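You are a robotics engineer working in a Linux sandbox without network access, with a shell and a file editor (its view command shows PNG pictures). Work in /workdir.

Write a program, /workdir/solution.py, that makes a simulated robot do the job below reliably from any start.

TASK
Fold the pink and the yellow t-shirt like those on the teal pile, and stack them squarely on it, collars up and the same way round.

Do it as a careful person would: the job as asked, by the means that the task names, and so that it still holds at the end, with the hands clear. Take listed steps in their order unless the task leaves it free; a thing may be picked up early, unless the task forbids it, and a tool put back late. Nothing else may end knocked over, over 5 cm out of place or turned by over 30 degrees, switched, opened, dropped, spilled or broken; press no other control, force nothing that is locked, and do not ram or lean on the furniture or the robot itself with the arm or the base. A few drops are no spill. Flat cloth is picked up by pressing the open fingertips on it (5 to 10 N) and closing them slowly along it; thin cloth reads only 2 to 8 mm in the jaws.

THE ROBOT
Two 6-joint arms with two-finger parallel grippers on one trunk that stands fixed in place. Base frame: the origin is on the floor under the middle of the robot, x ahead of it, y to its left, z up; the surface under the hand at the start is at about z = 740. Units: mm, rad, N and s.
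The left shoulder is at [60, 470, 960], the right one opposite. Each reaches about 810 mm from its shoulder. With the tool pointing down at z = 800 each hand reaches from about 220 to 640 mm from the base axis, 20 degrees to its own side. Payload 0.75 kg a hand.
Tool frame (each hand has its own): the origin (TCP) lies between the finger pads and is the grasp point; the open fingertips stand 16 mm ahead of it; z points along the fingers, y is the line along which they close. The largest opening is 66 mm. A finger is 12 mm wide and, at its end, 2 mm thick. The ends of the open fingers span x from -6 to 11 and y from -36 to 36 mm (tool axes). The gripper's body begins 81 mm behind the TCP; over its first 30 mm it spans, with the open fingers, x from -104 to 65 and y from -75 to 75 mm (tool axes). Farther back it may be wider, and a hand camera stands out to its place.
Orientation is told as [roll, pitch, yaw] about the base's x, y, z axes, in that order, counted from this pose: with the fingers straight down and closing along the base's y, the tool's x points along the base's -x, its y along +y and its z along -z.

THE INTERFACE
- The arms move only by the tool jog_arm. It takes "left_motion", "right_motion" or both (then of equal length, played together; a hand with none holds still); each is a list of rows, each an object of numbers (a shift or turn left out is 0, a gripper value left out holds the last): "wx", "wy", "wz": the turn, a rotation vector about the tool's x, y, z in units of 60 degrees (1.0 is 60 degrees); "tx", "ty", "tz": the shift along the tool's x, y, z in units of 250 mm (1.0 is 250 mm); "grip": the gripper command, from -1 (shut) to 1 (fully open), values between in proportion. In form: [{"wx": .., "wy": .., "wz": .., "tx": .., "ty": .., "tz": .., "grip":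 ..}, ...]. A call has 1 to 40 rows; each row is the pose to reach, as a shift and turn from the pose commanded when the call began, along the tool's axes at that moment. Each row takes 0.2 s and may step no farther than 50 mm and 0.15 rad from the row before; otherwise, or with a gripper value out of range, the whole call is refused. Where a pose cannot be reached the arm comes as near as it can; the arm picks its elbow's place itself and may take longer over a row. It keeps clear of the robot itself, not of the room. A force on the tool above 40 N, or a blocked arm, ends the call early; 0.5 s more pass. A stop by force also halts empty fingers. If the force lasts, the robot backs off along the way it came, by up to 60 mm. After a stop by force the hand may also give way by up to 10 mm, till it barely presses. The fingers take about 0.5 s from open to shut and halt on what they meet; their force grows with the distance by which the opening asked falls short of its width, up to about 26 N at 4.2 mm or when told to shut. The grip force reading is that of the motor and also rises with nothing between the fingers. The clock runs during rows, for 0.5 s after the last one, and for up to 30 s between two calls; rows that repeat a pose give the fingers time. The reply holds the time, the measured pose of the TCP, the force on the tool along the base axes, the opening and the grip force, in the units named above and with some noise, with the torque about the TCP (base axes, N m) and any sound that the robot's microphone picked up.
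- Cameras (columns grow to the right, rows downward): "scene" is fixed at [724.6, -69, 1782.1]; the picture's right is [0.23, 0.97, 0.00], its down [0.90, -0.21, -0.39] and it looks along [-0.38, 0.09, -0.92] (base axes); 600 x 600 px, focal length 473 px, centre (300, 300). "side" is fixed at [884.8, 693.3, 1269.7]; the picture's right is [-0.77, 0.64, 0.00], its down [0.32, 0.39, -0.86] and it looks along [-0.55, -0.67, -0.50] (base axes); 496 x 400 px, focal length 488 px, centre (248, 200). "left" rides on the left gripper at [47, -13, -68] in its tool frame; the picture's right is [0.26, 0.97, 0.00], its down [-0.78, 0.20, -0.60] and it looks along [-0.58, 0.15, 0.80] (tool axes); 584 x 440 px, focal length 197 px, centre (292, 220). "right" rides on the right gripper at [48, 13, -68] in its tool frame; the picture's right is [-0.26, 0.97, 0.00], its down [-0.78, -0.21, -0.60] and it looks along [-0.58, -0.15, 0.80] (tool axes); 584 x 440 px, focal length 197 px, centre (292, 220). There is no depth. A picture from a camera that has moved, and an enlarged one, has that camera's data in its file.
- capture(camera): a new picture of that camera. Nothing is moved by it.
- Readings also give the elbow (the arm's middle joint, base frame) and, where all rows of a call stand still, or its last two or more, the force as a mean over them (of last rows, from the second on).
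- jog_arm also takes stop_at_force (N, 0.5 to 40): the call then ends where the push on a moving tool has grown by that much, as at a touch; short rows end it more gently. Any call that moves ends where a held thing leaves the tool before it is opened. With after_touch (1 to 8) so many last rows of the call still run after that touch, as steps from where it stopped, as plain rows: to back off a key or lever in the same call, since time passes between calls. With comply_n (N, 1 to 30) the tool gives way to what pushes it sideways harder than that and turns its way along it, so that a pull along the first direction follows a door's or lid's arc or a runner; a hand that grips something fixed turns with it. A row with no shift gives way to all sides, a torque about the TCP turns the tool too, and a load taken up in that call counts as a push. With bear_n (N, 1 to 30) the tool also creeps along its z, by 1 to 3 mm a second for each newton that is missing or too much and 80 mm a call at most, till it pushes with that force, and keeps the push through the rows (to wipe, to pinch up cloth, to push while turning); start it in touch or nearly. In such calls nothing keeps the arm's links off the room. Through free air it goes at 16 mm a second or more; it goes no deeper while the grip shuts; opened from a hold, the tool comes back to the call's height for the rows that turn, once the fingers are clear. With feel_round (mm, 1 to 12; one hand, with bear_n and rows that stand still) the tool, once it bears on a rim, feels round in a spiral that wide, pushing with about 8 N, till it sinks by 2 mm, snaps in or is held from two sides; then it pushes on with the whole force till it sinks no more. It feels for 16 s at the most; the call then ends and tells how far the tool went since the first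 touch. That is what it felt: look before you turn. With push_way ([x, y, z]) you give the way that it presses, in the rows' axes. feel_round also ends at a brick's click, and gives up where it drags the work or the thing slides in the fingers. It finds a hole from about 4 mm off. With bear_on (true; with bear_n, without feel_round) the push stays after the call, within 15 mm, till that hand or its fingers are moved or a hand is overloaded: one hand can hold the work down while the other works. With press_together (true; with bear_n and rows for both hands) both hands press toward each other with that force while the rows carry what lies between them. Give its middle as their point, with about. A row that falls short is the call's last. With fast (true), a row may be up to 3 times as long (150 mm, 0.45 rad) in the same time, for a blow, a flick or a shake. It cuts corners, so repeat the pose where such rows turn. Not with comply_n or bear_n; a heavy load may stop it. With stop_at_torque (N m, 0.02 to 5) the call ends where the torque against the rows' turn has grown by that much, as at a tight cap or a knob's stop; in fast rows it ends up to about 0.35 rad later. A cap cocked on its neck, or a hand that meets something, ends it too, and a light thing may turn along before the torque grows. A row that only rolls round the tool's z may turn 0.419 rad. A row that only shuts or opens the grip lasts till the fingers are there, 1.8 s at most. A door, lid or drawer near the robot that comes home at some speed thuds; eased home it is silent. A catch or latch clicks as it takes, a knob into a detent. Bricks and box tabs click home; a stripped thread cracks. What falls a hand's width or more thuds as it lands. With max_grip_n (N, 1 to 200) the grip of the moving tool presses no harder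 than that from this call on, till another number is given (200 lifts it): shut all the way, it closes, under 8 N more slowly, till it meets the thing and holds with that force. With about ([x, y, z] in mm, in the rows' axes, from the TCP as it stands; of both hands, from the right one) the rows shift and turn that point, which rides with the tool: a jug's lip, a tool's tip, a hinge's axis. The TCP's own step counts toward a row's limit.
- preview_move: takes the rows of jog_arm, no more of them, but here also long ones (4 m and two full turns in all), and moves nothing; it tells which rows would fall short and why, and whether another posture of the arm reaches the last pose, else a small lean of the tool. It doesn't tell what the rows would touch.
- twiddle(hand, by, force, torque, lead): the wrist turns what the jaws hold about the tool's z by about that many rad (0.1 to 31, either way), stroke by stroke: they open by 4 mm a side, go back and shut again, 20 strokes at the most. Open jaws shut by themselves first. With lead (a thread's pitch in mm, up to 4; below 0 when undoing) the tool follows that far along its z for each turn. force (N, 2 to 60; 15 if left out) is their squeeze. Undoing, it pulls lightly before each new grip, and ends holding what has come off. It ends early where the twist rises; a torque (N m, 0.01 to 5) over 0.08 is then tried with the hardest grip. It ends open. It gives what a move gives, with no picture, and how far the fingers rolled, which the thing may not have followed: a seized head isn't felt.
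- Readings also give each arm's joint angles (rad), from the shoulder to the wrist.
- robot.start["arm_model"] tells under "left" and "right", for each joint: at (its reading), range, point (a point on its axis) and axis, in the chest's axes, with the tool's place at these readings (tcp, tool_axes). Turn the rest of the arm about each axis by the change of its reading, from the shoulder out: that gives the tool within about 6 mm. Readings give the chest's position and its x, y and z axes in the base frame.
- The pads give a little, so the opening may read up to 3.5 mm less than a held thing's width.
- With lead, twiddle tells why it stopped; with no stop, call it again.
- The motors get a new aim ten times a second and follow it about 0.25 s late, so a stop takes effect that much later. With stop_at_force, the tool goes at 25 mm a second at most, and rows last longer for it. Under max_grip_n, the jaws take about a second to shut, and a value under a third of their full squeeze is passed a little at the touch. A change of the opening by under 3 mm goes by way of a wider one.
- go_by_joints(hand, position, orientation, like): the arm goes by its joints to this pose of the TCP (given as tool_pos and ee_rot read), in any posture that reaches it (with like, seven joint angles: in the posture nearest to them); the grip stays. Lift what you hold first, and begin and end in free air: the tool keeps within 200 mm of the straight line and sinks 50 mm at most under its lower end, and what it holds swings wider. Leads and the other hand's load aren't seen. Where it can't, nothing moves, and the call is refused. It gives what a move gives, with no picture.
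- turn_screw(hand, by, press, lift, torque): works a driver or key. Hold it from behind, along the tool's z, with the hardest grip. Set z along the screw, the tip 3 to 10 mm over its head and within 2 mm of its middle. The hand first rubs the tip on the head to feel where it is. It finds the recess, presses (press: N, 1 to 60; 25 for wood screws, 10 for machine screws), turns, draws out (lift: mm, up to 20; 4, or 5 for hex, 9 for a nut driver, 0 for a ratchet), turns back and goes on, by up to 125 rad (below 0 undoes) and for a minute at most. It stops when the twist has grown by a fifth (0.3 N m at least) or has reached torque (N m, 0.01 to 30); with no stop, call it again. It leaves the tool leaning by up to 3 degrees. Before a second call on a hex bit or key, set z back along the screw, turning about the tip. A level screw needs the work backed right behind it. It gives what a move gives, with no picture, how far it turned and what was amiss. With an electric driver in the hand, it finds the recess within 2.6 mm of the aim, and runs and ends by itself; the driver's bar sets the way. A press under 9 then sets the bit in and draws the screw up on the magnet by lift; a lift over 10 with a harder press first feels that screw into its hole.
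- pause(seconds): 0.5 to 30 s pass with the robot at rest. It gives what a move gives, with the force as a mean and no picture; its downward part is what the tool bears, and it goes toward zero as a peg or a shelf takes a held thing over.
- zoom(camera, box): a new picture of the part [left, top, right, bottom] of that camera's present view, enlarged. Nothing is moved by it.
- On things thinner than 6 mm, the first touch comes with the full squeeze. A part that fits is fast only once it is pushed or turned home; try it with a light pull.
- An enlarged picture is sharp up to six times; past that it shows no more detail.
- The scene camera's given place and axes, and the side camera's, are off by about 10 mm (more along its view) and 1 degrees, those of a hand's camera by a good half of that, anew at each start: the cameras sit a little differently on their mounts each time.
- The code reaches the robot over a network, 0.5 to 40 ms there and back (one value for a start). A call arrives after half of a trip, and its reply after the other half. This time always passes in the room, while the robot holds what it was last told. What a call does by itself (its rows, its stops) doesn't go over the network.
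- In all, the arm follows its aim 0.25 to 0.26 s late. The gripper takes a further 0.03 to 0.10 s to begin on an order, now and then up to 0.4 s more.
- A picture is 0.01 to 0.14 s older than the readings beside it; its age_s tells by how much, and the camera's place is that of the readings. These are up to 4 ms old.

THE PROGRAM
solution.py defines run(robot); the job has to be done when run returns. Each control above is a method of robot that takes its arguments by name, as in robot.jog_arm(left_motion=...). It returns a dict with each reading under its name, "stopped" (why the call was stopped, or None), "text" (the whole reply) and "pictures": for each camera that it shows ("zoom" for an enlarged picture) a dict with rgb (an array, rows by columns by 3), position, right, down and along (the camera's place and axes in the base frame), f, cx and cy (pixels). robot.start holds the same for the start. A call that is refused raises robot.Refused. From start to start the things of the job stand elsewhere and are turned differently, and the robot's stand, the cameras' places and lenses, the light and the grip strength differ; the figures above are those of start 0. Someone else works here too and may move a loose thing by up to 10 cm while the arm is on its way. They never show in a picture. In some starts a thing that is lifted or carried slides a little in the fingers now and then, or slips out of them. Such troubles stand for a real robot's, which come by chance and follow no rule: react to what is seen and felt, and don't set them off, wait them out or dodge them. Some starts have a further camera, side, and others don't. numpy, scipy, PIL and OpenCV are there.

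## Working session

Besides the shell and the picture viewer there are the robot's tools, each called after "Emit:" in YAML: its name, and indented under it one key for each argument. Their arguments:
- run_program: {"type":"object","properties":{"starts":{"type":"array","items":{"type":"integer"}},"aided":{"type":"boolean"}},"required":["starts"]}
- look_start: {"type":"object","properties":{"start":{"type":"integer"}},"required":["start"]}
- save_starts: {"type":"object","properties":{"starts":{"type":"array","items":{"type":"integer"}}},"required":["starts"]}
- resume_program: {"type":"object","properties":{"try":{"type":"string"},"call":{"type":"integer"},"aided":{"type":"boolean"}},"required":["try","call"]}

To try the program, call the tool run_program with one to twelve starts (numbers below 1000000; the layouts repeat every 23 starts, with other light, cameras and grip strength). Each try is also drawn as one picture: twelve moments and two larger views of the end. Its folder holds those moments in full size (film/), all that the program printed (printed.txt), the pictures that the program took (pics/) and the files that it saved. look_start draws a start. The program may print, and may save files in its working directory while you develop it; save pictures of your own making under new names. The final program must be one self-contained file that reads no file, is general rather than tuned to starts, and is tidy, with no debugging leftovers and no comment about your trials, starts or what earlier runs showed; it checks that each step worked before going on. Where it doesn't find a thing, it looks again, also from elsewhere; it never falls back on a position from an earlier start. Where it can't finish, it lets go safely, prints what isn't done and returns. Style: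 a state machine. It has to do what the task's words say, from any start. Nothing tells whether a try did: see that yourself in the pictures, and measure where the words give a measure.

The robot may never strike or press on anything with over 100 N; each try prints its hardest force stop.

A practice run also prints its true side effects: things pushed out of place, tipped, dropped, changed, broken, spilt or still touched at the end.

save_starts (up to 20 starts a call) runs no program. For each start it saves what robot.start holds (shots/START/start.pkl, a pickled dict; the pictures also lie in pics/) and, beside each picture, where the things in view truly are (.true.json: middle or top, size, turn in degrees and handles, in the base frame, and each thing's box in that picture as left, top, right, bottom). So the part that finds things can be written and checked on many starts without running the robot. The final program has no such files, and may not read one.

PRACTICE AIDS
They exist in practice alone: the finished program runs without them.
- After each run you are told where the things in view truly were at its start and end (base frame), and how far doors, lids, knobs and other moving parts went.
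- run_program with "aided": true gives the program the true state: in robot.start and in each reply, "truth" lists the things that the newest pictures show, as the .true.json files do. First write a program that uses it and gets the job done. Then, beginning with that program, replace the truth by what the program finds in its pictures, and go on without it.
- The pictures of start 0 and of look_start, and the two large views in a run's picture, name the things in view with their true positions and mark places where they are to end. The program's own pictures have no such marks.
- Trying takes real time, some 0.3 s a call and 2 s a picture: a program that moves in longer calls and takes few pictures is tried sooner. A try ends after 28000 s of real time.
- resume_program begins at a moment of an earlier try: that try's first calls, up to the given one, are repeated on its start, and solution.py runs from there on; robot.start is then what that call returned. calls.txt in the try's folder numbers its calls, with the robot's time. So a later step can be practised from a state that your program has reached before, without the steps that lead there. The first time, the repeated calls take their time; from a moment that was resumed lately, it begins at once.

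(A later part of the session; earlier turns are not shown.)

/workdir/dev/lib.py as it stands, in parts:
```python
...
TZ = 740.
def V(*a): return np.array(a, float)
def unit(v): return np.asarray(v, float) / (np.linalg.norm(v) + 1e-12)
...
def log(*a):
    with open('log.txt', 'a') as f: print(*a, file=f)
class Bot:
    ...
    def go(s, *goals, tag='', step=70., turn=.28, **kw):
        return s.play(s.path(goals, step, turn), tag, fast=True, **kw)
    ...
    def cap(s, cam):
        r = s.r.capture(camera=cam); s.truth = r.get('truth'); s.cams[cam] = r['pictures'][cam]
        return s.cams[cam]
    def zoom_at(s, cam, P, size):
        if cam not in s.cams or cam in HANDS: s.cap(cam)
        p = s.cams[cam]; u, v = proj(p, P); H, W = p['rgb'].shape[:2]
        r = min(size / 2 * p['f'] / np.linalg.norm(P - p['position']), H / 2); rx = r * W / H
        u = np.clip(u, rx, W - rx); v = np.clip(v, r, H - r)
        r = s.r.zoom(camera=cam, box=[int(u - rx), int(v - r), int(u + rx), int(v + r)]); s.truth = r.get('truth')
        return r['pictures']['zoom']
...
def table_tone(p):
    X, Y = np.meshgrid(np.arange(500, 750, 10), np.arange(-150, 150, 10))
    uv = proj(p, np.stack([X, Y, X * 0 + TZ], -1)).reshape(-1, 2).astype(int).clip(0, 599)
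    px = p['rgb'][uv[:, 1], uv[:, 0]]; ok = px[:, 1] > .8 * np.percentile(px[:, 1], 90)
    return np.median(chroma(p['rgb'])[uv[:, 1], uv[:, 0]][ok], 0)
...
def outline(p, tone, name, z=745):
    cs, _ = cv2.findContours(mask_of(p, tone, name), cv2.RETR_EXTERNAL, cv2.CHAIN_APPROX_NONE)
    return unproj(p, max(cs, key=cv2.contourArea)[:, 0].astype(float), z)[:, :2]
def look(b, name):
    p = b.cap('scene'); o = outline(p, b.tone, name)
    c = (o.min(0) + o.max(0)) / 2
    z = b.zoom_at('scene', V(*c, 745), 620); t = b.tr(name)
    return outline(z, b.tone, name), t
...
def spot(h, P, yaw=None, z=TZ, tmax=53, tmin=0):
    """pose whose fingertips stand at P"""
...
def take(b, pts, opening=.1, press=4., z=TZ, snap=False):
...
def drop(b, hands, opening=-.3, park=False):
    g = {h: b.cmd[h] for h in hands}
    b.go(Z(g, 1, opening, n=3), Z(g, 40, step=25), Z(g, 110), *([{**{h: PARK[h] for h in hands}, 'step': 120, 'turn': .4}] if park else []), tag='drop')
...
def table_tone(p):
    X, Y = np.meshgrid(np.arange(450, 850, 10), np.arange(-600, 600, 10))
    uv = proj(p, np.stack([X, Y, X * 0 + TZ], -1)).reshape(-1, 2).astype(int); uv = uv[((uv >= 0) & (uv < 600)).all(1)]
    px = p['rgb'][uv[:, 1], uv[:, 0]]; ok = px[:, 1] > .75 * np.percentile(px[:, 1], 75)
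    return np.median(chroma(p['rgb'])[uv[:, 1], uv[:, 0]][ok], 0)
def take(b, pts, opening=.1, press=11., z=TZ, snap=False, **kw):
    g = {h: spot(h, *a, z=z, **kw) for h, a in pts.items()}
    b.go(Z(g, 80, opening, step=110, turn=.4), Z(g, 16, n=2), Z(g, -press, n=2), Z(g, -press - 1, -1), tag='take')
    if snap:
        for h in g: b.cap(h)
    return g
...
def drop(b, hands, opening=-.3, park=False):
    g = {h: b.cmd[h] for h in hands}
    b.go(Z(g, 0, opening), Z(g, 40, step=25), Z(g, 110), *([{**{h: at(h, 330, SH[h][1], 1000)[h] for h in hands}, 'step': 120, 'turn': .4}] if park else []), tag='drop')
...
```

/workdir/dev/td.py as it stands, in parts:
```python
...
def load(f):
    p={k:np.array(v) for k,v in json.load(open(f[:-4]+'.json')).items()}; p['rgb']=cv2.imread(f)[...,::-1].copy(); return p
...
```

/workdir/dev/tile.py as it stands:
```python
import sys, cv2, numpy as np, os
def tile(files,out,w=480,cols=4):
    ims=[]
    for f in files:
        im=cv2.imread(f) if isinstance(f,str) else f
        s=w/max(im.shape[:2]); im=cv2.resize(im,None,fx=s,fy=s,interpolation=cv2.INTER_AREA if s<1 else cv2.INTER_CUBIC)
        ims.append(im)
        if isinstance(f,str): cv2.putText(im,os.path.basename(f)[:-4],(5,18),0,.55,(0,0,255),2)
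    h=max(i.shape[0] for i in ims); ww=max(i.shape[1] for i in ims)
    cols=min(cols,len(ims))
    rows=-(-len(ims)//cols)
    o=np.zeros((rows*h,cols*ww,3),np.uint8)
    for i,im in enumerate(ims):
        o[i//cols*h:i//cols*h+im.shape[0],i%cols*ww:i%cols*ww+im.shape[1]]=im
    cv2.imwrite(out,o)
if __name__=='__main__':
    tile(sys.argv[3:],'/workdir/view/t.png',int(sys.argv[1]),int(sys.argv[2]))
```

```bash
cd /workdir && cat dev/lib.py; cat dev/x.sh dev/s.sh
```

```text
import time
import numpy as np, cv2
from scipy.spatial.transform import Rotation as Rot, Slerp
np.set_printoptions(precision=1, suppress=True, linewidth=200)
R0 = np.diag([-1., 1., -1.])
HANDS = ('left', 'right')
SH = {'left': np.array([60., 470., 960.]), 'right': np.array([60., -470., 960.])}
TZ = 740.
def V(*a): return np.array(a, float)
def unit(v): return np.asarray(v, float) / (np.linalg.norm(v) + 1e-12)
def frame(z, y):
    z = unit(z); y = unit(np.asarray(y, float) - z * np.dot(y, z))
    return np.stack([np.cross(y, z), y, z], 1)
def ori(head, tilt, roll=0.):
    """fingers lean by tilt toward heading head; roll about the fingers (deg)"""
    return Rot.from_euler('z', head, degrees=True).as_matrix() @ Rot.from_euler('y', -tilt, degrees=True).as_matrix() @ Rot.from_euler('z', roll, degrees=True).as_matrix() @ R0
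def heading(h, p):
    return np.degrees(np.arctan2(p[1] - SH[h][1], p[0] - SH[h][0]))
def proj(p, P):
    d = np.asarray(P, float) - p['position']; z = d @ p['along']
    return np.stack([p['cx'] + p['f'] * (d @ p['right']) / z, p['cy'] + p['f'] * (d @ p['down']) / z], -1)
def ray(p, uv):
    uv = np.asarray(uv, float)
    return p['along'] + ((uv[..., :1] - p['cx']) * p['right'] + (uv[..., 1:] - p['cy']) * p['down']) / p['f']
def unproj(p, uv, z):
    r = ray(p, uv)
    return p['position'] + r * ((z - p['position'][2]) / r[..., 2:])
def log(*a):
    with open('log.txt', 'a') as f: print(*a, file=f)
class Bot:
    def __init__(s, robot):
        s.r = robot; s.last = robot.start; s.t0 = time.time()
        if 'left_tool_pos' not in s.last: s.last = robot.pause(seconds=0.5)
        s.cmd = {h: s.meas(h) for h in HANDS}; s.hist = []
        if s.last['t'] > 1:
            import glob, pickle
            best = (8, None)
            for f in glob.glob('/workdir/runs/*/cmd.pkl'):
                for t, m, c in pickle.load(open(f, 'rb')):
                    d = abs(t - s.last['t']) + sum(np.linalg.norm(m[h] - s.cmd[h][0]) for h in HANDS) / 10
                    if d < best[0]: best = (d, c)
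            log('resync', best[0])
            if best[1]: s.cmd = best[1]
            else:
                for h in HANDS: s.last = robot.go_by_joints(hand=h, position=s.last[h + '_tool_pos'], orientation=s.last[h + '_ee_rot'])
            s.report('sync')
        s.cams = dict(robot.start.get('pictures', {})); s.cams.pop('zoom', 0); s.truth = robot.start.get('truth')
    def meas(s, h):
        return V(*s.last[h + '_tool_pos']), Rot.from_euler('xyz', s.last[h + '_ee_rot']).as_matrix() @ R0
    def report(s, tag, hands=HANDS):
        L = s.last
        o = f"[{time.time()-s.t0:.0f}|{L['t']}] {tag}"
        for h in hands:
            p, R = s.meas(h)
            o += f" {h[0]}:{p} e{p - s.cmd[h][0]} a{np.degrees(Rot.from_matrix(R @ s.cmd[h][1].T).magnitude()):.1f} F{V(*L[h+'_contact_force'])} w{L[h+'_gripper_width']} q{L[h+'_joint angles'][4:]}"
        ex = [l for l in L['text'].split('\n') if not l.startswith(('t:', 'left_', 'right_', 'chest')) and 'joints allow' not in l]
        log(o, L['stopped'] or '', ex or '')
    def play(s, paths, tag='', **kw):
        """paths: hand -> list of (p, R, grip or None)"""
        n = max(len(v) for v in paths.values())
        for i in range(0, n, 40):
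            args = {}
            for h, path in paths.items():
                path = (path + [path[-1]] * n)[:n][i:i + 40]
                p0, Rc = s.cmd[h]; rows = []
                for p, R, g in path:
                    t = Rc.T @ (p - p0) / 250; w = Rot.from_matrix(Rc.T @ R).as_rotvec() / (np.pi / 3)
                    row = dict(zip(('tx', 'ty', 'tz', 'wx', 'wy', 'wz'), map(float, (*t, *w))))
                    if g is not None: row['grip'] = float(g)
                    rows.append(row)
                args[h + '_motion'] = rows
                s.cmd[h] = (np.array(path[-1][0], float), path[-1][1])
            s.last = s.r.jog_arm(**args, **kw)
            s.report(tag + f'({len(rows)})', list(paths))
            import pickle; s.hist.append((s.last['t'], {h: s.meas(h)[0] for h in HANDS}, dict(s.cmd))); pickle.dump(s.hist, open('cmd.pkl', 'wb'))
            if s.last['stopped'] or 'out of reach' in s.last['text']:
                for h in (HANDS if s.last['stopped'] else paths): s.cmd[h] = s.meas(h)
                return False
        return True
    def path(s, goals_list, step, turn):
        hands = sorted({h for g in goals_list for h in g if h in HANDS})
        cur = {h: s.cmd[h] for h in hands}; out = {h: [] for h in hands}
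        for g in goals_list:
            u = np.linspace(0, 1, 41); P = {}; Q = {}; G = {}; cost = np.full(40, 1e-6)
            for h in hands:
                a = tuple(g.get(h, ())) + (None,) * 3
                p1 = cur[h][0] if a[0] is None else V(*a[0])
                R1 = lean(h, p1, cur[h][1] if a[1] is None else a[1])
                P[h] = cur[h][0] + u[:, None] * (p1 - cur[h][0]); G[h] = a[2]
                Rs = Slerp([0, 1], Rot.from_matrix([cur[h][1], R1]))(u).as_matrix()
                Q[h] = Rot.from_matrix([Rs[0]] + [lean(h, p, R) for p, R in zip(P[h][1:], Rs[1:])])
                cost = np.maximum(cost, np.maximum(np.linalg.norm(p1 - cur[h][0]) / 40 / g.get('step', step), (Q[h][1:] * Q[h][:-1].inv()).magnitude() / g.get('turn', turn)))
            c = np.r_[0, np.cumsum(cost)]; n = int(max(g.get('n', 1), np.ceil(c[-1])))
            t = np.clip(np.interp(np.arange(1, n + 1) / n * c[-1], c, u), 0, 1)
            for h in hands:
                Rs = Slerp(u, Q[h])(t).as_matrix()
                out[h] += [(P[h][0] + k * (P[h][-1] - P[h][0]), R, G[h]) for k, R in zip(t, Rs)]
                cur[h] = out[h][-1][:2]
        return out
    def go(s, *goals, tag='', step=70., turn=.28, **kw):
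        return s.play(s.path(goals, step, turn), tag, fast=True, **kw)
    def grip(s, hands, vals, tag='grip', **kw):
        return s.play({h: [(s.cmd[h][0] + V(0, 0, .6 * (i % 2)-.6), s.cmd[h][1], g) for i, g in enumerate(vals)] for h in hands}, tag, **kw)
    def cap(s, cam):
        r = s.r.capture(camera=cam); s.truth = r.get('truth'); s.cams[cam] = r['pictures'][cam]
        return s.cams[cam]
    def zoom_at(s, cam, P, size):
        if cam not in s.cams or cam in HANDS: s.cap(cam)
        p = s.cams[cam]; u, v = proj(p, P); H, W = p['rgb'].shape[:2]
        r = min(size / 2 * p['f'] / np.linalg.norm(P - p['position']), H / 2); rx = r * W / H
        u = np.clip(u, rx, W - rx); v = np.clip(v, r, H - r)
        r = s.r.zoom(camera=cam, box=[int(u - rx), int(v - r), int(u + rx), int(v + r)]); s.truth = r.get('truth')
        return r['pictures']['zoom']
    def tr(s, name):
        for t in s.truth or []:
            if t['name'].startswith(name):
                log('   TRUE', {k: t.get(k) for k in ('centre', 'own_corners', 'neck', 'lies_open', 'top_z')}); return t
UP, FORE, HAND, BEND = 305.9, 300., 200., 0.1974
def ik(h, p, R):
    """joint angles (waist, shoulder, elbow, forearm roll, wrist, tool roll) with |forearm roll| <= 90 deg, or None"""
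    w = np.asarray(p, float) - R[:, 2] * HAND - SH[h]
    d = np.linalg.norm(w)
    if d > UP + FORE - 3: return None
    q1 = np.arctan2(w[1], w[0]); aim = np.arctan2(np.hypot(w[0], w[1]), w[2])
    q2 = aim - np.arccos((UP**2 + d * d - FORE**2) / (2 * UP * d)) - BEND
    fa = aim + np.arccos((FORE**2 + d * d - UP**2) / (2 * FORE * d))
    F = Rot.from_euler('ZY', [q1, fa]).as_matrix()
    a, b, c = Rot.from_matrix(F.T @ R).as_euler('ZYZ')
    if abs(a) > np.pi / 2: a, b, c = a - np.sign(a) * np.pi, -b, c - np.sign(c) * np.pi
    if q2 > 1.21 or fa - q2 > 3.05 or not -1.8 < b < 2.17: return None
    return V(q1, q2, fa - q2, a, b, c)
def rad(h, p, tilt, roll=0., off=0.):
    return V(*p), ori(heading(h, p) + off, tilt, roll)

def reachable(h, p, z, slack=0.):
    w = np.asarray(p, float) - z * HAND - SH[h]
    r = np.hypot(w[..., 0], w[..., 1]) + slack; d = np.hypot(r, w[..., 2])
    aim = np.arctan2(r, w[..., 2])
    q2 = aim - np.arccos(np.clip((UP**2 + d * d - FORE**2) / (2 * UP * d), -1, 1)) - BEND
    fa = aim + np.arccos(np.clip((FORE**2 + d * d - UP**2) / (2 * FORE * d), -1, 1))
    zr = (z[..., 0] * w[..., 0] + z[..., 1] * w[..., 1]) / r
    return (d < 597) & (q2 < 1.2) & (zr * np.cos(fa) - z[..., 2] * np.sin(fa) > .17)
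LEANS = np.radians(sorted(np.arange(-90, 110, .5), key=abs))
def lean(h, p, R):
    o = unit(V(*(p - SH[h])[:2], 0))
    rots = Rot.from_rotvec(LEANS[:, None] * V(o[1], -o[0], 0))
    ok = np.flatnonzero(reachable(h, p, rots.apply(R[:, 2])))
    if not len(ok): log('UNREACHABLE', h, p); return R
    return rots[int(ok[0])].as_matrix() @ R
def pinch_ori(h, P, yaw=None, z=TZ):
    """least tilt that reaches P; yaw: closing direction (deg)"""
    for tilt in range(0, 53, 2):
        hd = heading(h, P)
        if yaw is not None:
            off = (yaw - 90 - hd + 90) % 180 - 90
            lim = np.interp(tilt, [0, 20, 35, 46], [90, 60, 40, 0])
            hd += np.clip(off, -lim, lim)
        R = ori(hd, tilt)
        tcp = V(P[0], P[1], z) - R[:, 2] * 16
        if reachable(h, tcp, R[:, 2], 3): return tcp, R
def pinch(b, pts, press=3., rows=4, opening=1):
    g = {h: pinch_ori(h, *a) for h, a in pts.items()}
    b.go({h: (p + V(0, 0, 80), R, opening) for h, (p, R) in g.items()}, {**{h: (p + V(0, 0, 14), R) for h, (p, R) in g.items()}, 'n': 2}, {**{h: (p - V(0, 0, press), R) for h, (p, R) in g.items()}, 'n': 2}, tag='down')
    b.grip(list(g), list(np.linspace(opening, -1, rows + 1)[1:]) + [-1])
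    return g
def at(h, x, y, z, g=None, tilt=0, roll=0):
    return {h: (V(x, y, z), ori(heading(h, (x, y)), tilt, roll), g)}
def both(x, w, z, y=0, g=None, tilt=0, **kw):
    return {**at('left', x, y + w, z, g, tilt), **at('right', x, y - w, z, g, tilt), **kw}
PARK = {**at('left', 200, 760, 1050, 1), **at('right', 200, -760, 1050, 1)}
def pp(b, moves, opening=0.1, lift=40, press=2., tag='pp', step=45., ncl=4):
    """moves: hand -> (from, to[, yaw]) in one call"""
    g = {h: pinch_ori(h, m[0], *m[2:]) for h, m in moves.items()}
    e = {h: pinch_ori(h, m[1], *m[2:]) for h, m in moves.items()}
    Z = lambda d, z, gr=None, **k: {**{h: (p + V(0, 0, z), R, gr) for h, (p, R) in d.items()}, **k}
    b.go(Z(g, 70, opening), Z(g, 14, n=2), Z(g, -press, n=2), Z(g, -press - 1, -1, n=ncl), Z(g, lift, n=2), Z(e, lift, step=step), Z(e, 8, n=2), Z(e, 9, -.3, n=2), Z(e, 70, -.3), tag=tag)

def chroma(rgb):
    f = np.log(cv2.GaussianBlur(rgb, (3, 3), .8).astype(np.float32) + 4)
    return np.stack([f[..., 0] - f[..., 1], f[..., 1] - f[..., 2]], -1)
def table_tone(p):
    X, Y = np.meshgrid(np.arange(500, 750, 10), np.arange(-150, 150, 10))
    uv = proj(p, np.stack([X, Y, X * 0 + TZ], -1)).reshape(-1, 2).astype(int).clip(0, 599)
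    px = p['rgb'][uv[:, 1], uv[:, 0]]; ok = px[:, 1] > .8 * np.percentile(px[:, 1], 90)
    return np.median(chroma(p['rgb'])[uv[:, 1], uv[:, 0]][ok], 0)
def mask_of(p, tone, name):
    c = chroma(p['rgb']) - tone; a, b = c[..., 0], c[..., 1]
    m = {'yellow': (b > .28) & (a > -.15), 'pink': (a - b > .3) & (a > .08) & (b < .05), 'teal': a < -.4}[name] & (p['rgb'].max(-1) > 45)
    return cv2.morphologyEx(m.astype(np.uint8), cv2.MORPH_OPEN, np.ones((3, 3), np.uint8))
def outline(p, tone, name, z=745):
    cs, _ = cv2.findContours(mask_of(p, tone, name), cv2.RETR_EXTERNAL, cv2.CHAIN_APPROX_NONE)
    return unproj(p, max(cs, key=cv2.contourArea)[:, 0].astype(float), z)[:, :2]
def look(b, name):
    p = b.cap('scene'); o = outline(p, b.tone, name)
    c = (o.min(0) + o.max(0)) / 2
    z = b.zoom_at('scene', V(*c, 745), 620); t = b.tr(name)
    return outline(z, b.tone, name), t
def tip_in(o, q, depth=14):
    """point just inside the outline at its point q"""
    near = o[np.linalg.norm(o - q, axis=1) < 45]
    return q + unit(near.mean(0) - q + .02 * (o.mean(0) - q)) * depth
def Z(d, z, gr=None, **k): return {**{h: (p + V(0, 0, z), R, gr) for h, (p, R) in d.items()}, **k}
def Rz(deg): return Rot.from_euler('z', deg, degrees=True).as_matrix()
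def grasp(b, pts, opening=.2, press=2.):
    g = {h: pinch_ori(h, *a) for h, a in pts.items()}
    b.go(Z(g, 80, opening, step=110, turn=.4), Z(g, 14, n=2), Z(g, -press, n=2), Z(g, -press - 1, -1, n=3), tag='grasp')
    return g
def hold(x, w, z, y=0, g=None, tilt=0, **kw):
    return {**{h: (V(x, y + s * w, z), ori(-s * 25, tilt), g) for h, s in zip(HANDS, (1, -1))}, **kw}
def stretch(b, x, z, wmax=240):
    w = max(105, np.linalg.norm(b.cmd['left'][0] - b.cmd['right'][0]) / 2 + 5)
    first = True
    while True:
        b.go(*([hold(x, w, z), {'n': 1}] if first else [hold(x, w, z, n=2)]), tag='stretch'); first = False
        m = np.linalg.norm(b.meas('left')[0] - b.meas('right')[0]) / 2
        if w - m > 11 or w > wmax: return m
        w = m + 28
def far_x(w, z):
    return max(x for x in range(400, 860, 5) if any(reachable('left', V(x, w, z), ori(heading('left', (x, w)), t)[:, 2], 2) for t in range(40, 86, 5)))
def lay(b, w, L, xend, release=True):
    z = TZ + L + 50; x = far_x(w, z); x2 = far_x(w, z - 50)
    b.go(hold(x - 60, w, z + 10), hold(x, w, z), {'n': 2}, hold(x2 - 15, w, z - 50), hold(max(xend + 10, x2 - L), w, 785, step=55), hold(xend, w, 768, step=50), tag='lay')
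    if release: let_go(b)
def let_go(b, hands=HANDS):
    g = {h: b.cmd[h] for h in hands}
    b.go(Z(g, -2, .3, n=3), Z(g, 90, step=45), {**{h: PARK[h] for h in hands}, 'step': 120, 'turn': .4}, tag='release')
from scipy.optimize import minimize
HALF = [(0, 12), (30, 8), (48, 0), (56, 14), (100, 28), (138, 46), (190, 74), (238, 104), (196, 182), (158, 180), (155, 427), (0, 427)]
POLY = np.array([(-s, w) for w, s in HALF] + [(-s, -w) for w, s in HALF[-2:0:-1]], float)
def dense(P, d=6):
    return np.concatenate([np.linspace(a, c, max(1, int(np.linalg.norm(c - a) / d)), endpoint=False) for a, c in zip(P, np.roll(P, -1, 0))])
def rot2(a): return np.array([[np.cos(a), -np.sin(a)], [np.sin(a), np.cos(a)]])
def fit_flat(O):
    from scipy.spatial import cKDTree
    T = dense(POLY); K = cKDTree(O); c = V(-213, 0)
    f = lambda q: np.mean(1 - np.exp(-K.query((T - c) @ rot2(q[2] / 200).T + q[:2])[0] / 10))
    q0 = V(O[:, 0].max() - 213, O[:, 1].mean(), 0)
    q = minimize(f, q0, method='Nelder-Mead', options={'initial_simplex': q0 + np.r_[np.zeros((1, 3)), np.eye(3) * 15]}).x
    log('fit', q, f(q))
    return lambda w, s: q[:2] + rot2(q[2] / 200) @ (V(-s, w) - c)
def spot(h, P, yaw=None, z=TZ, tmax=53, tmin=0):
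    """pose whose fingertips stand at P"""
    for tilt in range(tmin, tmax, 2):
        hd = heading(h, P)
        if yaw is not None:
            off = (yaw - 90 - hd + 90) % 180 - 90
            lim = np.interp(tilt, [0, 20, 35, 46], [90, 60, 40, 0])
            hd += np.clip(off, -lim, lim)
        R = ori(hd, tilt)
        tcp = V(P[0], P[1], z) - R @ V(np.interp(tilt, [0, 15], [2, 11]), 0, 16)
        if reachable(h, tcp, R[:, 2], 3): break
    else: log('SPOT unreachable', h, P)
    return tcp, R
def take(b, pts, opening=.1, press=4., z=TZ, snap=False):
    g = {h: spot(h, *a, z=z) for h, a in pts.items()}
    pre = [Z(g, 90, opening, step=110, turn=.4), Z(g, 22, n=2)]
    if snap:
        b.go(*pre, tag='hover'); pre = []
        for h in g: b.cap(h)
    b.go(*pre, Z(g, -press, n=2), Z(g, -press - 1, -1, n=4), tag='take')
    if snap:
        for h in g: b.cap(h)
    return g
def arc(A, B, height, n=8, zend=10, yaw=None):
    out = []
    for k in np.arange(1, n + 1) / n:
        a = (1 - np.cos(np.pi * k)) / 2
        out.append({**{h: spot(h, A[h] + (B[h] - A[h]) * (.5 * a + .5 * k), (yaw or {}).get(h), TZ + height[h] * np.sin(np.pi * k) + zend * k, 80) for h in A}, 'step': 45})
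    return out
def drop(b, hands, opening=-.3, park=False):
    g = {h: b.cmd[h] for h in hands}
    b.go(Z(g, 1, opening, n=3), Z(g, 40, step=25), Z(g, 110), *([{**{h: PARK[h] for h in hands}, 'step': 120, 'turn': .4}] if park else []), tag='drop')
def guard(main):
    def run(robot):
        try: main(robot)
        except Exception as e:
            import traceback; log(traceback.format_exc()); print('EXC', e)
    return run
def table_tone(p):
    X, Y = np.meshgrid(np.arange(450, 850, 10), np.arange(-600, 600, 10))
    uv = proj(p, np.stack([X, Y, X * 0 + TZ], -1)).reshape(-1, 2).astype(int); uv = uv[((uv >= 0) & (uv < 600)).all(1)]
    px = p['rgb'][uv[:, 1], uv[:, 0]]; ok = px[:, 1] > .75 * np.percentile(px[:, 1], 75)
    return np.median(chroma(p['rgb'])[uv[:, 1], uv[:, 0]][ok], 0)
def take(b, pts, opening=.1, press=11., z=TZ, snap=False, **kw):
    g = {h: spot(h, *a, z=z, **kw) for h, a in pts.items()}
    b.go(Z(g, 80, opening, step=110, turn=.4), Z(g, 16, n=2), Z(g, -press, n=2), Z(g, -press - 1, -1), tag='take')
    if snap:
        for h in g: b.cap(h)
    return g
def fold1(b, h, A, B, height, yaw=None, park=True, zend=10, **kw):
    take(b, {h: (A, yaw)}, **kw)
    b.go(*arc({h: A}, {h: B}, {h: height}, yaw={h: yaw}, zend=zend), tag='fold')
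    drop(b, [h], park=park)
def drop(b, hands, opening=-.3, park=False):
    g = {h: b.cmd[h] for h in hands}
    b.go(Z(g, 0, opening), Z(g, 40, step=25), Z(g, 110), *([{**{h: at(h, 330, SH[h][1], 1000)[h] for h in hands}, 'step': 120, 'turn': .4}] if park else []), tag='drop')
_T = np.radians(np.arange(0, 125, 2.)); _ZS = np.stack([np.sin(_T), _T * 0, -np.cos(_T)], -1)
_H = np.arange(740, 1420, 20.)
_RM = [max(r for r in range(500, 800, 2) if reachable('left', V(60 + r, 470, z), _ZS[_T < np.radians(np.interp(z, [760, 830, 900], [52, 90, 125]))], 5).any()) for z in _H]
def clamp(h, p):
    p = V(*p); d = (p - SH[h])[:2]; r = np.linalg.norm(d)
    p[:2] = SH[h][:2] + d * min(1, np.interp(p[2], _H, _RM) / r); return p
def clampx(h, p):
    p = V(*p); p[0] = min(p[0], 60 + np.sqrt(np.interp(p[2], _H, _RM)**2 - (p[1] - SH[h][1])**2)); return p
def two(l,r,g=None,**k): return {**at('left',*clampx('left',l),g),**at('right',*clampx('right',r),g),**k}
from scipy.optimize import least_squares
from scipy import ndimage as ndi
def _sdf():
    m = np.zeros((1200, 1200), np.uint8); cv2.fillPoly(m, [(POLY[:, ::-1] + V(600, 813)).round().astype(np.int32)], 1)
    return (ndi.distance_transform_edt(1 - m) - ndi.distance_transform_edt(m)).astype(np.float32)
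SDF = _sdf()
def edges_of(p, tone, name, z=744):
    m = mask_of(p, tone, name); c = chroma(p['rgb']) - tone; g = p['rgb'][..., 1]
    near = np.linalg.norm(c, axis=-1) < .07
    tab = ((np.linalg.norm(c, axis=-1) < .2) & (g > .5 * np.median(g[near]))).astype(np.uint8)
    other = cv2.dilate(cv2.erode(1 - (m | tab), np.ones((4, 4), np.uint8)), np.ones((11, 11), np.uint8))
    cs, _ = cv2.findContours(m, cv2.RETR_EXTERNAL, cv2.CHAIN_APPROX_NONE)
    uv = np.concatenate([k[:, 0] for k in cs if len(k) > 60]); uv = uv[other[uv[:, 1], uv[:, 0]] == 0]
    return unproj(p, uv.astype(float), z)[:, :2]
def fit_any(E):
    Q = E[::max(1, len(E) // 100)]; c = Q.mean(0); g = np.arange(-160, 161, 10.); T = np.stack(np.meshgrid(g, g), -1).reshape(-1, 1, 2); cand = []
    for a in np.radians(np.arange(0, 360, 5)):
        ij = ((Q - c) @ rot2(a) + T + 600.5).astype(int).clip(0, 1199); d = SDF[ij[..., 0], ij[..., 1]]
        k = (np.minimum(np.abs(d), 14) + np.clip(d - 14, 0, 30)).mean(1); cand.append((k.min(), a, T[k.argmin(), 0]))
    best = None
    for _, a, t in sorted(cand, key=lambda x: x[0])[:4]:
        f = lambda q: ndi.map_coordinates(SDF, ((E[::3] - c) @ rot2(q[2]) + q[:2] + 600).T, order=1, output=float)
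        r = least_squares(f, [*t, a], loss='cauchy', f_scale=4, x_scale=[1, 1, .005])
        if best is None or r.cost < best.cost: best = r
    q = best.x; S = lambda w, s: c + rot2(q[2]) @ (V(213 - s, w) - q[:2])
    log('fit', S(0, 213), np.degrees(q[2]).round(1), (np.abs(best.fun) < 7).mean().round(2))
    return S
def look2(b, name):
    p = b.cap('scene'); o = outline(p, b.tone, name)
    z = b.zoom_at('scene', V(*(o.min(0) + o.max(0)) / 2, 745), 660)
    return fit_any(edges_of(z, b.tone, name))
def tip(b, h):
    p, R = b.meas(h); return p + R @ V(3, 0, 10)
def mirror(P, S, w):
    n = unit(S(1, 0) - S(0, 0)); return P - 2 * n * ((P - S(w, 0)) @ n)
def relay(b, S, hem, sh, xend, L, yc=-20, release=True):
    sg = np.sign((S(1, 0) - S(0, 0))[0]); P, Q = S(sg * hem[0], hem[1]), S(sg * sh[0], sh[1]); d = np.linalg.norm(P - Q)
    A = dict(zip(HANDS, (P, Q) if P[1] > Q[1] else (Q, P)))
    g = take(b, {h: (A[h], 90) for h in HANDS}, snap=True)
    w = d / 2 - 6; T = lambda x, z, **k: two((x, yc + w, TZ + z), (x, yc - w, TZ + z), **k)
    x1 = min(xend + L + 70, clampx('left', (900, yc + w, TZ + L + 45))[0])
    b.go(Z(g, 50), T(x1 - 80, L), T(x1, L + 45), {'n': 3}, T(x1 - 45, L + 5, step=50), T(xend + 55, 75, step=55), {**{h: spot(h, (xend, yc + s * (w + 4)), 90, TZ + 6) for h, s in zip(HANDS, (1, -1))}, 'step': 40}, tag='lay')
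    if release: drop(b, HANDS, park=True)
def pose(h, P, hd, tilt):
    R = ori(hd, tilt); return V(*P) - R @ V(np.interp(tilt, [0, 15], [2, 11]), 0, 16), R
def spot2(h, P, hd0, tmin, z=TZ):
    """least tilt >= tmin, heading as near hd0 as reach allows"""
    tmax = np.interp(z, [TZ + 5, TZ + 80], [52, 100]); hr = heading(h, P)
    for k in np.linspace(0, 1, 11):
        for tilt in np.arange(tmin, tmax + 1, 2):
            p, R = pose(h, (*P[:2], z), hd0 + k * (hr - hd0), tilt)
            if reachable(h, p, R[:, 2], 3): return p, R
    log('SPOT2 unreachable', h, P, z); return p, R
def grab(b, g, opening=.1, press=11., snap=True):
    b.go(Z(g, 80, opening, step=110, turn=.4), Z(g, 25, n=2), Z(g, -press, n=2), Z(g, -press - 1, -1), tag='take')
    if snap:
        for h in g: b.cap(h)
def blade(h, P, hd, tilt, roll=-90, gap=0.):
    """jaws above each other, the lower fingertip at P"""
    R = ori(hd, tilt, roll); return V(*P) - R @ V(2, -np.sign(R[2, 1] + 1e-9) * gap / 2, 16), R
_lean = lean
RAW = [False]
def lean(h, p, R): return R if RAW[0] else _lean(h, p, R)
def blade2(h, P, hd, roll=-90, gap=0., tmax=85):
    """most tilt the wrist allows"""
    for tilt in np.arange(tmax, -20, -1.):
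        p, R = blade(h, P, hd, tilt, roll, gap)
        if reachable(h, p, R[:, 2], 2): return p, R
    log('BLADE unreachable', P); return blade(h, P, hd, 60, roll, gap)
#!/bin/bash
cat /workdir/dev/lib.py - > /workdir/solution.py
python3 -m py_compile /workdir/solution.py
#!/bin/bash
cd /workdir; date; d=$(ls -d runs/* | tail -1); grep -E "${G:-take|span}|Trace|Error|reach|stop" $d/log.txt | sed 's/ q\[[^]]*\]//g' | cut -c1-260; tail -${T:-3} $d/calls.txt | tr '\n' ';'; python3 dev/td.py ${1:-450} ${2:-4} $(ls $d/pics/*.png | grep -vE "scene|side")
```

View /workdir/start0/pics/000_scene.png

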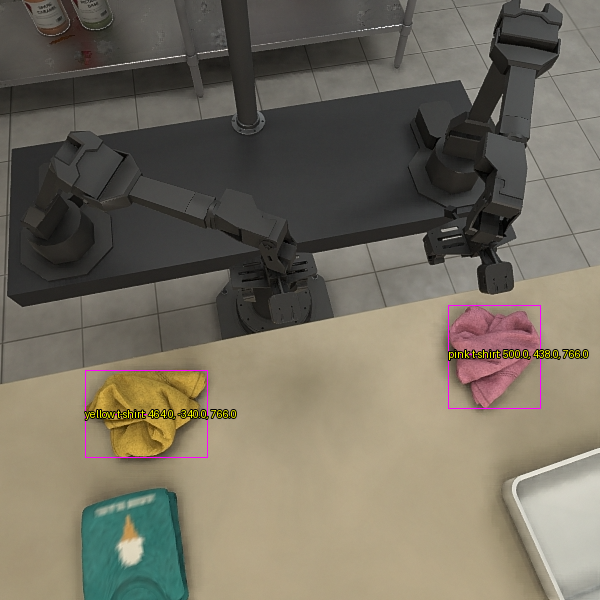

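```bash
cd /workdir && cat dev/e_tr.py; cat dev/td.py; dev/s.sh 450 4; python3 -c "
import json,glob
for i in range(23):
    t=json.load(open(f'shots/{i}/pics/000_scene.true.json')) if glob.glob(f'shots/{i}/pics/000_scene.true.json') else None
    if i==0: print(t)
"; ls shots/0 shots/0/pics
```

```text
@guard
def run(robot):
    b=Bot(robot); b.tone=table_tone(b.cap('scene')); name='yellow'; h='right'
    B=lambda y,z,g=None,**k:{h:(*blade(h,(422,y,TZ+z),83,55,-90,55),g),**k}
    b.go({h:blade(h,(422,-150,900),83,0)}); RAW[0]=True
    b.go(B(-10,90,.67),B(-5,20),B(0,-3,n=2),B(48,-3,step=16),tag='take'); b.cap(h); b.zoom_at('side',V(425,40,770),300)
    b.go(B(48,-2,-1),tag='take'); b.cap(h)
    b.go({h:blade(h,(425,30,TZ+80),83,60),'step':35},{h:blade(h,(440,-20,TZ+240),83,55),'step':45}); b.zoom_at('side',V(440,20,880),450)
    b.go({h:blade(h,(480,-200,TZ+270),83,0),'step':45}); RAW[0]=False; b.zoom_at('side',V(480,-200,900),450)
    y=-445
    b.go({h:blade2(h,(780,y,782+225),0)},{'n':3}); b.zoom_at('scene',V(740,y,850),450)
    b.go(*[{h:blade2(h,(x,y,782+z),0),'step':35} for x,z in ((750,170),(690,110),(630,55),(608,22))],tag='lay'); b.cap(h)
    p,R=b.cmd[h]
    b.go({h:(p,R,.1)},{h:(p-R[:,2]*50,R),'step':25},at(h,330,-470,1000)); b.zoom_at('scene',V(695,y,790),400)
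import sys, json, cv2, numpy as np, os
sys.path.insert(0,'/workdir/dev')
from tile import tile
def load(f):
    p={k:np.array(v) for k,v in json.load(open(f[:-4]+'.json')).items()}; p['rgb']=cv2.imread(f)[...,::-1].copy(); return p
def proj(p, P):
    d = np.asarray(P, float) - p['position']; z = d @ p['along']
    return np.stack([p['cx'] + p['f'] * (d @ p['right']) / z, p['cy'] + p['f'] * (d @ p['down']) / z], -1)
def td(f,size=600,z=745,res=1.,c=None):
    p=load(f); H,W=p['rgb'].shape[:2]
    r=p['along']+((W/2-p['cx'])*p['right']+(H/2-p['cy'])*p['down'])/p['f']
    if c is None: c=p['position']+r*(z-p['position'][2])/r[2]
    x0,y0=round(c[0]/10)*10+size/2,round(c[1]/10)*10+size/2
    X,Y=np.meshgrid(np.arange(x0,x0-size,-res),np.arange(y0,y0-size,-res),indexing='ij')
    uv=proj(p,np.stack([X,Y,X*0+z],-1)).astype(np.float32)
    im=cv2.remap(p['rgb'],uv[...,0],uv[...,1],cv2.INTER_CUBIC)[...,::-1].copy()
    for x in range(0,1200,50):
        if x%100==0: cv2.putText(im,str(x),(0,int((x0-x)/res)+4),0,.45,(255,0,0),1)
        for y in range(-900,900,50): cv2.circle(im,(int((y0-y)/res),int((x0-x)/res)),1,(255,0,0),-1)
    for y in range(-900,900,100): cv2.putText(im,str(y),(int((y0-y)/res)-12,im.shape[0]-4),0,.45,(255,0,0),1)
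    cv2.putText(im,f.split('/')[-3][4:]+' '+os.path.basename(f)[:3],(40,18),0,.6,(0,0,255),2)
    return im
if __name__=='__main__':
    size=int(os.environ.get('SIZE',600)); z=float(os.environ.get('Z',745))
    tile([td(f,size,z,size/int(sys.argv[1])) if 'zoom' in f and load(f)['position'][2]>1600 else f for f in sys.argv[3:]],'/workdir/view/t.png',int(sys.argv[1]),int(sys.argv[2]))
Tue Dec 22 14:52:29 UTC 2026
[8|119.0] take(12) r:[425.4  48.6 772.2] e[ 1.1 -1.8  3.5] a0.3 F[ -8.4 -10.6   5.5] w54.9  
[19|120.5] take(1) r:[425.9  49.2 771.9] e[ 1.6 -1.2  2.2] a0.2 F[-8.1 -7.6  5. ] w4.6  
84 129.0 s capture;85 131.8 s jog_arm;86 131.8 s zoom;{'time_s': 0.0, 'things': [{'name': 'pink t-shirt', 'centre': [500.0, 438.0, 766.0], 'corners': [[382.0, 440.0, 745.0], [462.0, 345.0, 771.0], [622.0, 378.0, 747.0], [501.0, 552.0, 748.0]], 'top_z': 813.0, 'own_corners': [[518.0, 437.0, 741.0], [469.0, 482.0, 741.0], [438.0, 510.0, 745.0], [584.0, 386.0, 741.0]], 'lies_open': 0.24, 'neck': [467.0, 548.0, 741.0], 'box': [448, 305, 540, 408]}, {'name': 'yellow t-shirt', 'centre': [464.0, -340.0, 766.0], 'corners': [[385.0, -424.0, 748.0], [548.0, -422.0, 745.0], [554.0, -297.0, 771.0], [414.0, -214.0, 747.0]], 'top_z': 813.0, 'own_corners': [[450.0, -327.0, 741.0], [456.0, -393.0, 741.0], [460.0, -435.0, 745.0], [437.0, -245.0, 741.0]], 'lies_open': 0.24, 'neck': [413.0, -444.0, 741.0], 'box': [85, 370, 207, 457]}]}
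shots/0:
pics
start.pkl

shots/0/pics:
000_left.json
000_left.png
000_left.true.json
000_right.json
000_right.png
000_right.true.json
000_scene.json
000_scene.png
000_scene.true.json
000_side.json
000_side.png
000_side.true.json
```

View /workdir/view/t.png

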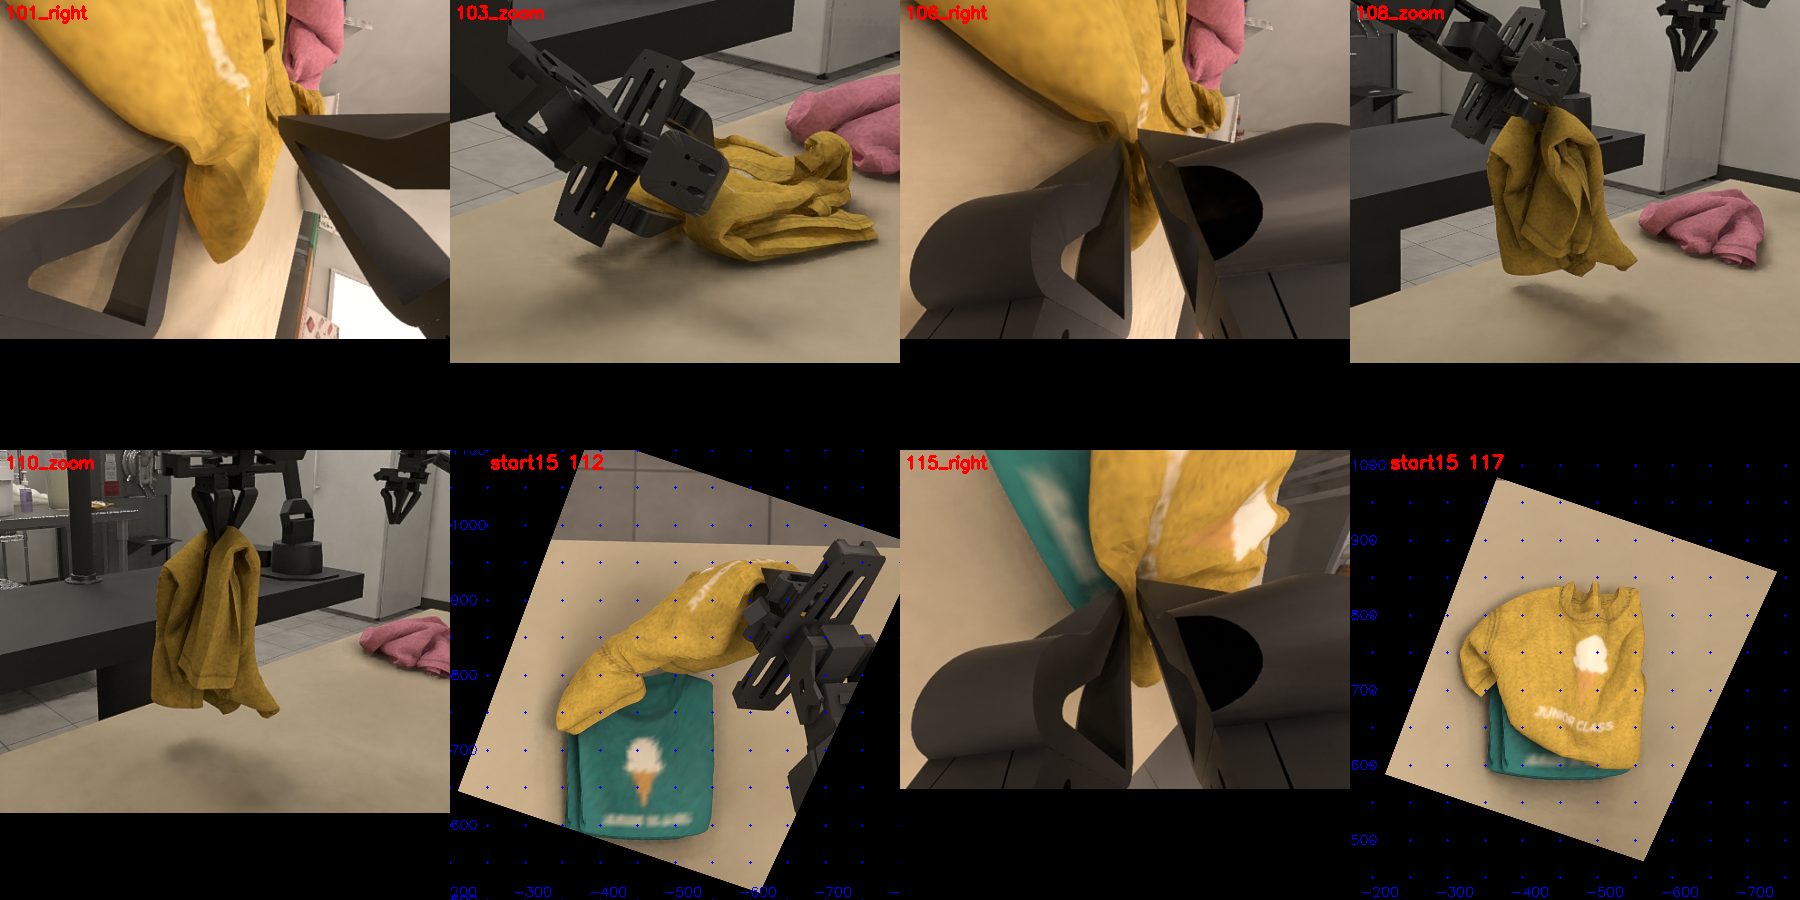

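```bash
cd /workdir && dev/x.sh <<'E'
@guard
def run(robot):
    b=Bot(robot); b.tone=table_tone(b.cap('scene')); name='yellow'; h='right'
    o,_=look(b,name)
    d=unit(V(1,-1)); q=o[(o@d).argmax()]; P=q-d*22; log('corner',q,P)
    take(b,{h:(P,135)},opening=.3); b.zoom_at('side',V(470,40,770),400)
    S=lambda x,y,z,**k:{h:spot(h,(x,y),None,TZ+z,80),'step':35,**k}
    b.go(S(P[0]+20,P[1]-20,25),S(680,-150,30),S(720,-270,60)); b.zoom_at('side',V(680,-200,770),450)
    b.go(S(733,-340,85),S(735,-470,85)); b.zoom_at('side',V(700,-380,790),450)
    b.go(S(735,-600,75)); b.zoom_at('side',V(700,-445,790),450); b.zoom_at('scene',V(695,-445,790),450)
    C=V(735,-410)
    b.go(*[S(*(C+185*V(np.cos(a),np.sin(a))),68) for a in np.radians(np.linspace(-90,-140,5)[1:])])
    drop(b,[h],park=True); b.zoom_at('side',V(700,-445,790),450); b.zoom_at('scene',V(695,-445,790),450)
E
```

```text
(no output)
```

Emit:
resume_program:
  try: "028_start15"
  call: 68

```text
start 15: the program ran to its end; ended at 130 s after 17 calls; force stops 0; side effects: none; picture: runs/031_start15/film.png
truly, at the start (base frame, mm): pink t-shirt middle [441.0, 371.0, 766.0], its own corners (two of the hem, then the upper outer ends) [[460.0, 367.0, 741.0], [418.0, 419.0, 741.0], [392.0, 452.0, 745.0], [516.0, 306.0, 741.0]], the middle of its top edge [426.0, 485.0, 741.0], 24% lying open; yellow t-shirt middle [434.0, -359.0, 766.0], its own corners (two of the hem, then the upper outer ends) [[421.0, -346.0, 741.0], [427.0, -413.0, 741.0], [432.0, -454.0, 745.0], [406.0, -264.0, 741.0]], the middle of its top edge [386.0, -463.0, 741.0], 24% lying open
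truly, at the end (base frame, mm): pink t-shirt middle [441.0, 371.0, 766.0], its own corners (two of the hem, then the upper outer ends) [[460.0, 367.0, 741.0], [418.0, 419.0, 741.0], [392.0, 452.0, 745.0], [516.0, 306.0, 741.0]], the middle of its top edge [426.0, 485.0, 741.0], 24% lying open; yellow t-shirt middle [680.0, -469.0, 792.0], its own corners (two of the hem, then the upper outer ends) [[734.0, -454.0, 787.0], [709.0, -557.0, 799.0], [690.0, -550.0, 800.0], [746.0, -490.0, 801.0]], the middle of its top edge [795.0, -504.0, 770.0], 27% lying open; folded teal t-shirt middle [656.0, -487.0, 771.0], turned -130.0 degrees; folded teal t-shirt middle [680.0, -466.0, 750.0], turned -122.0 degrees
```

```bash
cd /workdir && Z=785 dev/s.sh 400 4
```

```text
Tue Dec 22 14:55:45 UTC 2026
[10|118.0] take(10) r:[504.5  36.4 767.5] e[ 3.   9.5 20.4] a2.1 F[-6.8 -8.6  9.1] w2.7  
83 129.5 s jog_arm;84 129.5 s zoom;85 129.6 s zoom;
```

View /workdir/view/t.png

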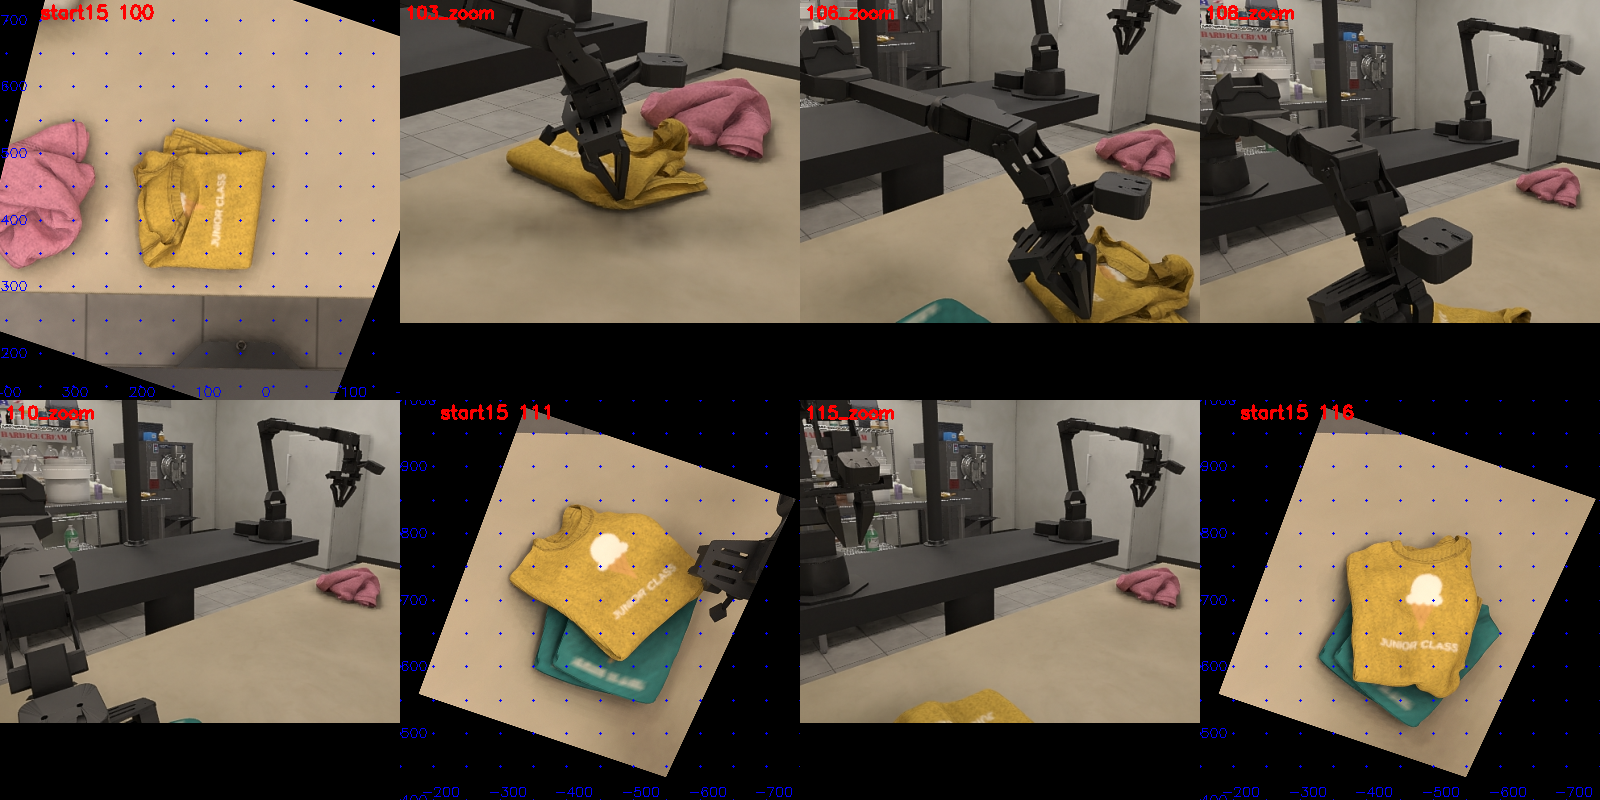

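```bash
cd /workdir
cat > /tmp/a.py <<'E'
exec(open('dev/lib.py').read())
import pickle,json
edge={0:340,1:320,2:280,3:440,4:420,5:285,6:190,7:350,8:170,9:340,10:200,11:250,12:340,13:250,14:255,15:290,16:210,17:285,18:400,19:330,20:440,21:305,22:165}
rows=[]
for i in range(23):
    s=pickle.load(open(f'shots/{i}/start.pkl','rb')); p=s['pictures']['scene']; p={k:np.array(v) for k,v in p.items()}
    o=outline(p,table_tone(p),'teal',775); r=cv2.minAreaRect(o.astype(np.float32))
    th=json.load(open(f'shots/{i}/pics/000_scene.true.json'))['things']
    rows.append((round(o[:,0].min()+110),i,edge[i],round(r[0][1]),round((r[2]+45)%90-45),[(t['name'][:4],t['centre'][:2]) for t in th]))
for r in sorted(rows): print(r)
E
python3 /tmp/a.py; cat runs/029_start15/*.txt | grep -i teal | head -3 | cut -c1-600
```

```text
(555, 8, 170, -399, 1, [('pink', [318.0, 405.0]), ('yell', [283.0, -391.0]), ('laun', [670.0, 550.0])])
(593, 6, 190, -438, 2, [('pink', [359.0, 367.0]), ('yell', [315.0, -416.0])])
(602, 16, 210, -290, 43, [('pink', [376.0, 415.0]), ('yell', [312.0, -302.0])])
(618, 22, 165, -659, 19, [('pink', [328.0, 230.0]), ('yell', [285.0, -540.0])])
(643, 13, 250, -393, -1, [('pink', [426.0, 336.0]), ('yell', [392.0, -418.0])])
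(646, 11, 250, -371, 2, [('pink', [418.0, 424.0]), ('yell', [383.0, -321.0]), ('laun', [770.0, 550.0])])
(658, 14, 255, -358, 38, [('pink', [437.0, 349.0]), ('yell', [357.0, -346.0])])
(669, 10, 200, -603, -41, [('pink', [416.0, 226.0]), ('yell', [324.0, -514.0])])
(683, 15, 290, -437, -1, [('pink', [441.0, 371.0]), ('yell', [434.0, -359.0])])
(685, 5, 285, -320, 2, [('pink', [487.0, 393.0]), ('yell', [421.0, -310.0])])
(687, 2, 280, -341, 2, [('pink', [501.0, 382.0]), ('yell', [427.0, -301.0])])
(687, 17, 285, -430, 0, [('pink', [454.0, 297.0]), ('yell', [421.0, -415.0])])
(703, 1, 320, -326, 0, [('pink', [484.0, 434.0]), ('yell', [427.0, -356.0])])
(709, 21, 305, -478, 1, [('pink', [535.0, 285.0]), ('yell', [479.0, -517.0])])
(729, 19, 330, -496, 0, [('pink', [571.0, 234.0]), ('yell', [467.0, -435.0])])
(741, 12, 340, -381, 1, [('pink', [511.0, 433.0]), ('yell', [431.0, -416.0])])
(743, 0, 340, -397, 0, [('pink', [500.0, 438.0]), ('yell', [464.0, -340.0])])
(744, 7, 350, -364, 0, [('pink', [518.0, 436.0]), ('yell', [496.0, -322.0])])
(744, 9, 340, -366, 1, [('pink', [537.0, 344.0]), ('yell', [470.0, -344.0])])
(803, 18, 400, -433, 1, [('pink', [619.0, 335.0]), ('yell', [529.0, -388.0])])
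(817, 4, 420, -342, 1, [('pink', [646.0, 426.0]), ('yell', [554.0, -267.0])])
(836, 20, 440, -403, 1, [('pink', [625.0, 449.0]), ('yell', [601.0, -428.0])])
(857, 3, 440, -376, 3, [('pink', [630.0, 354.0]), ('yell', [550.0, -397.0])])
```

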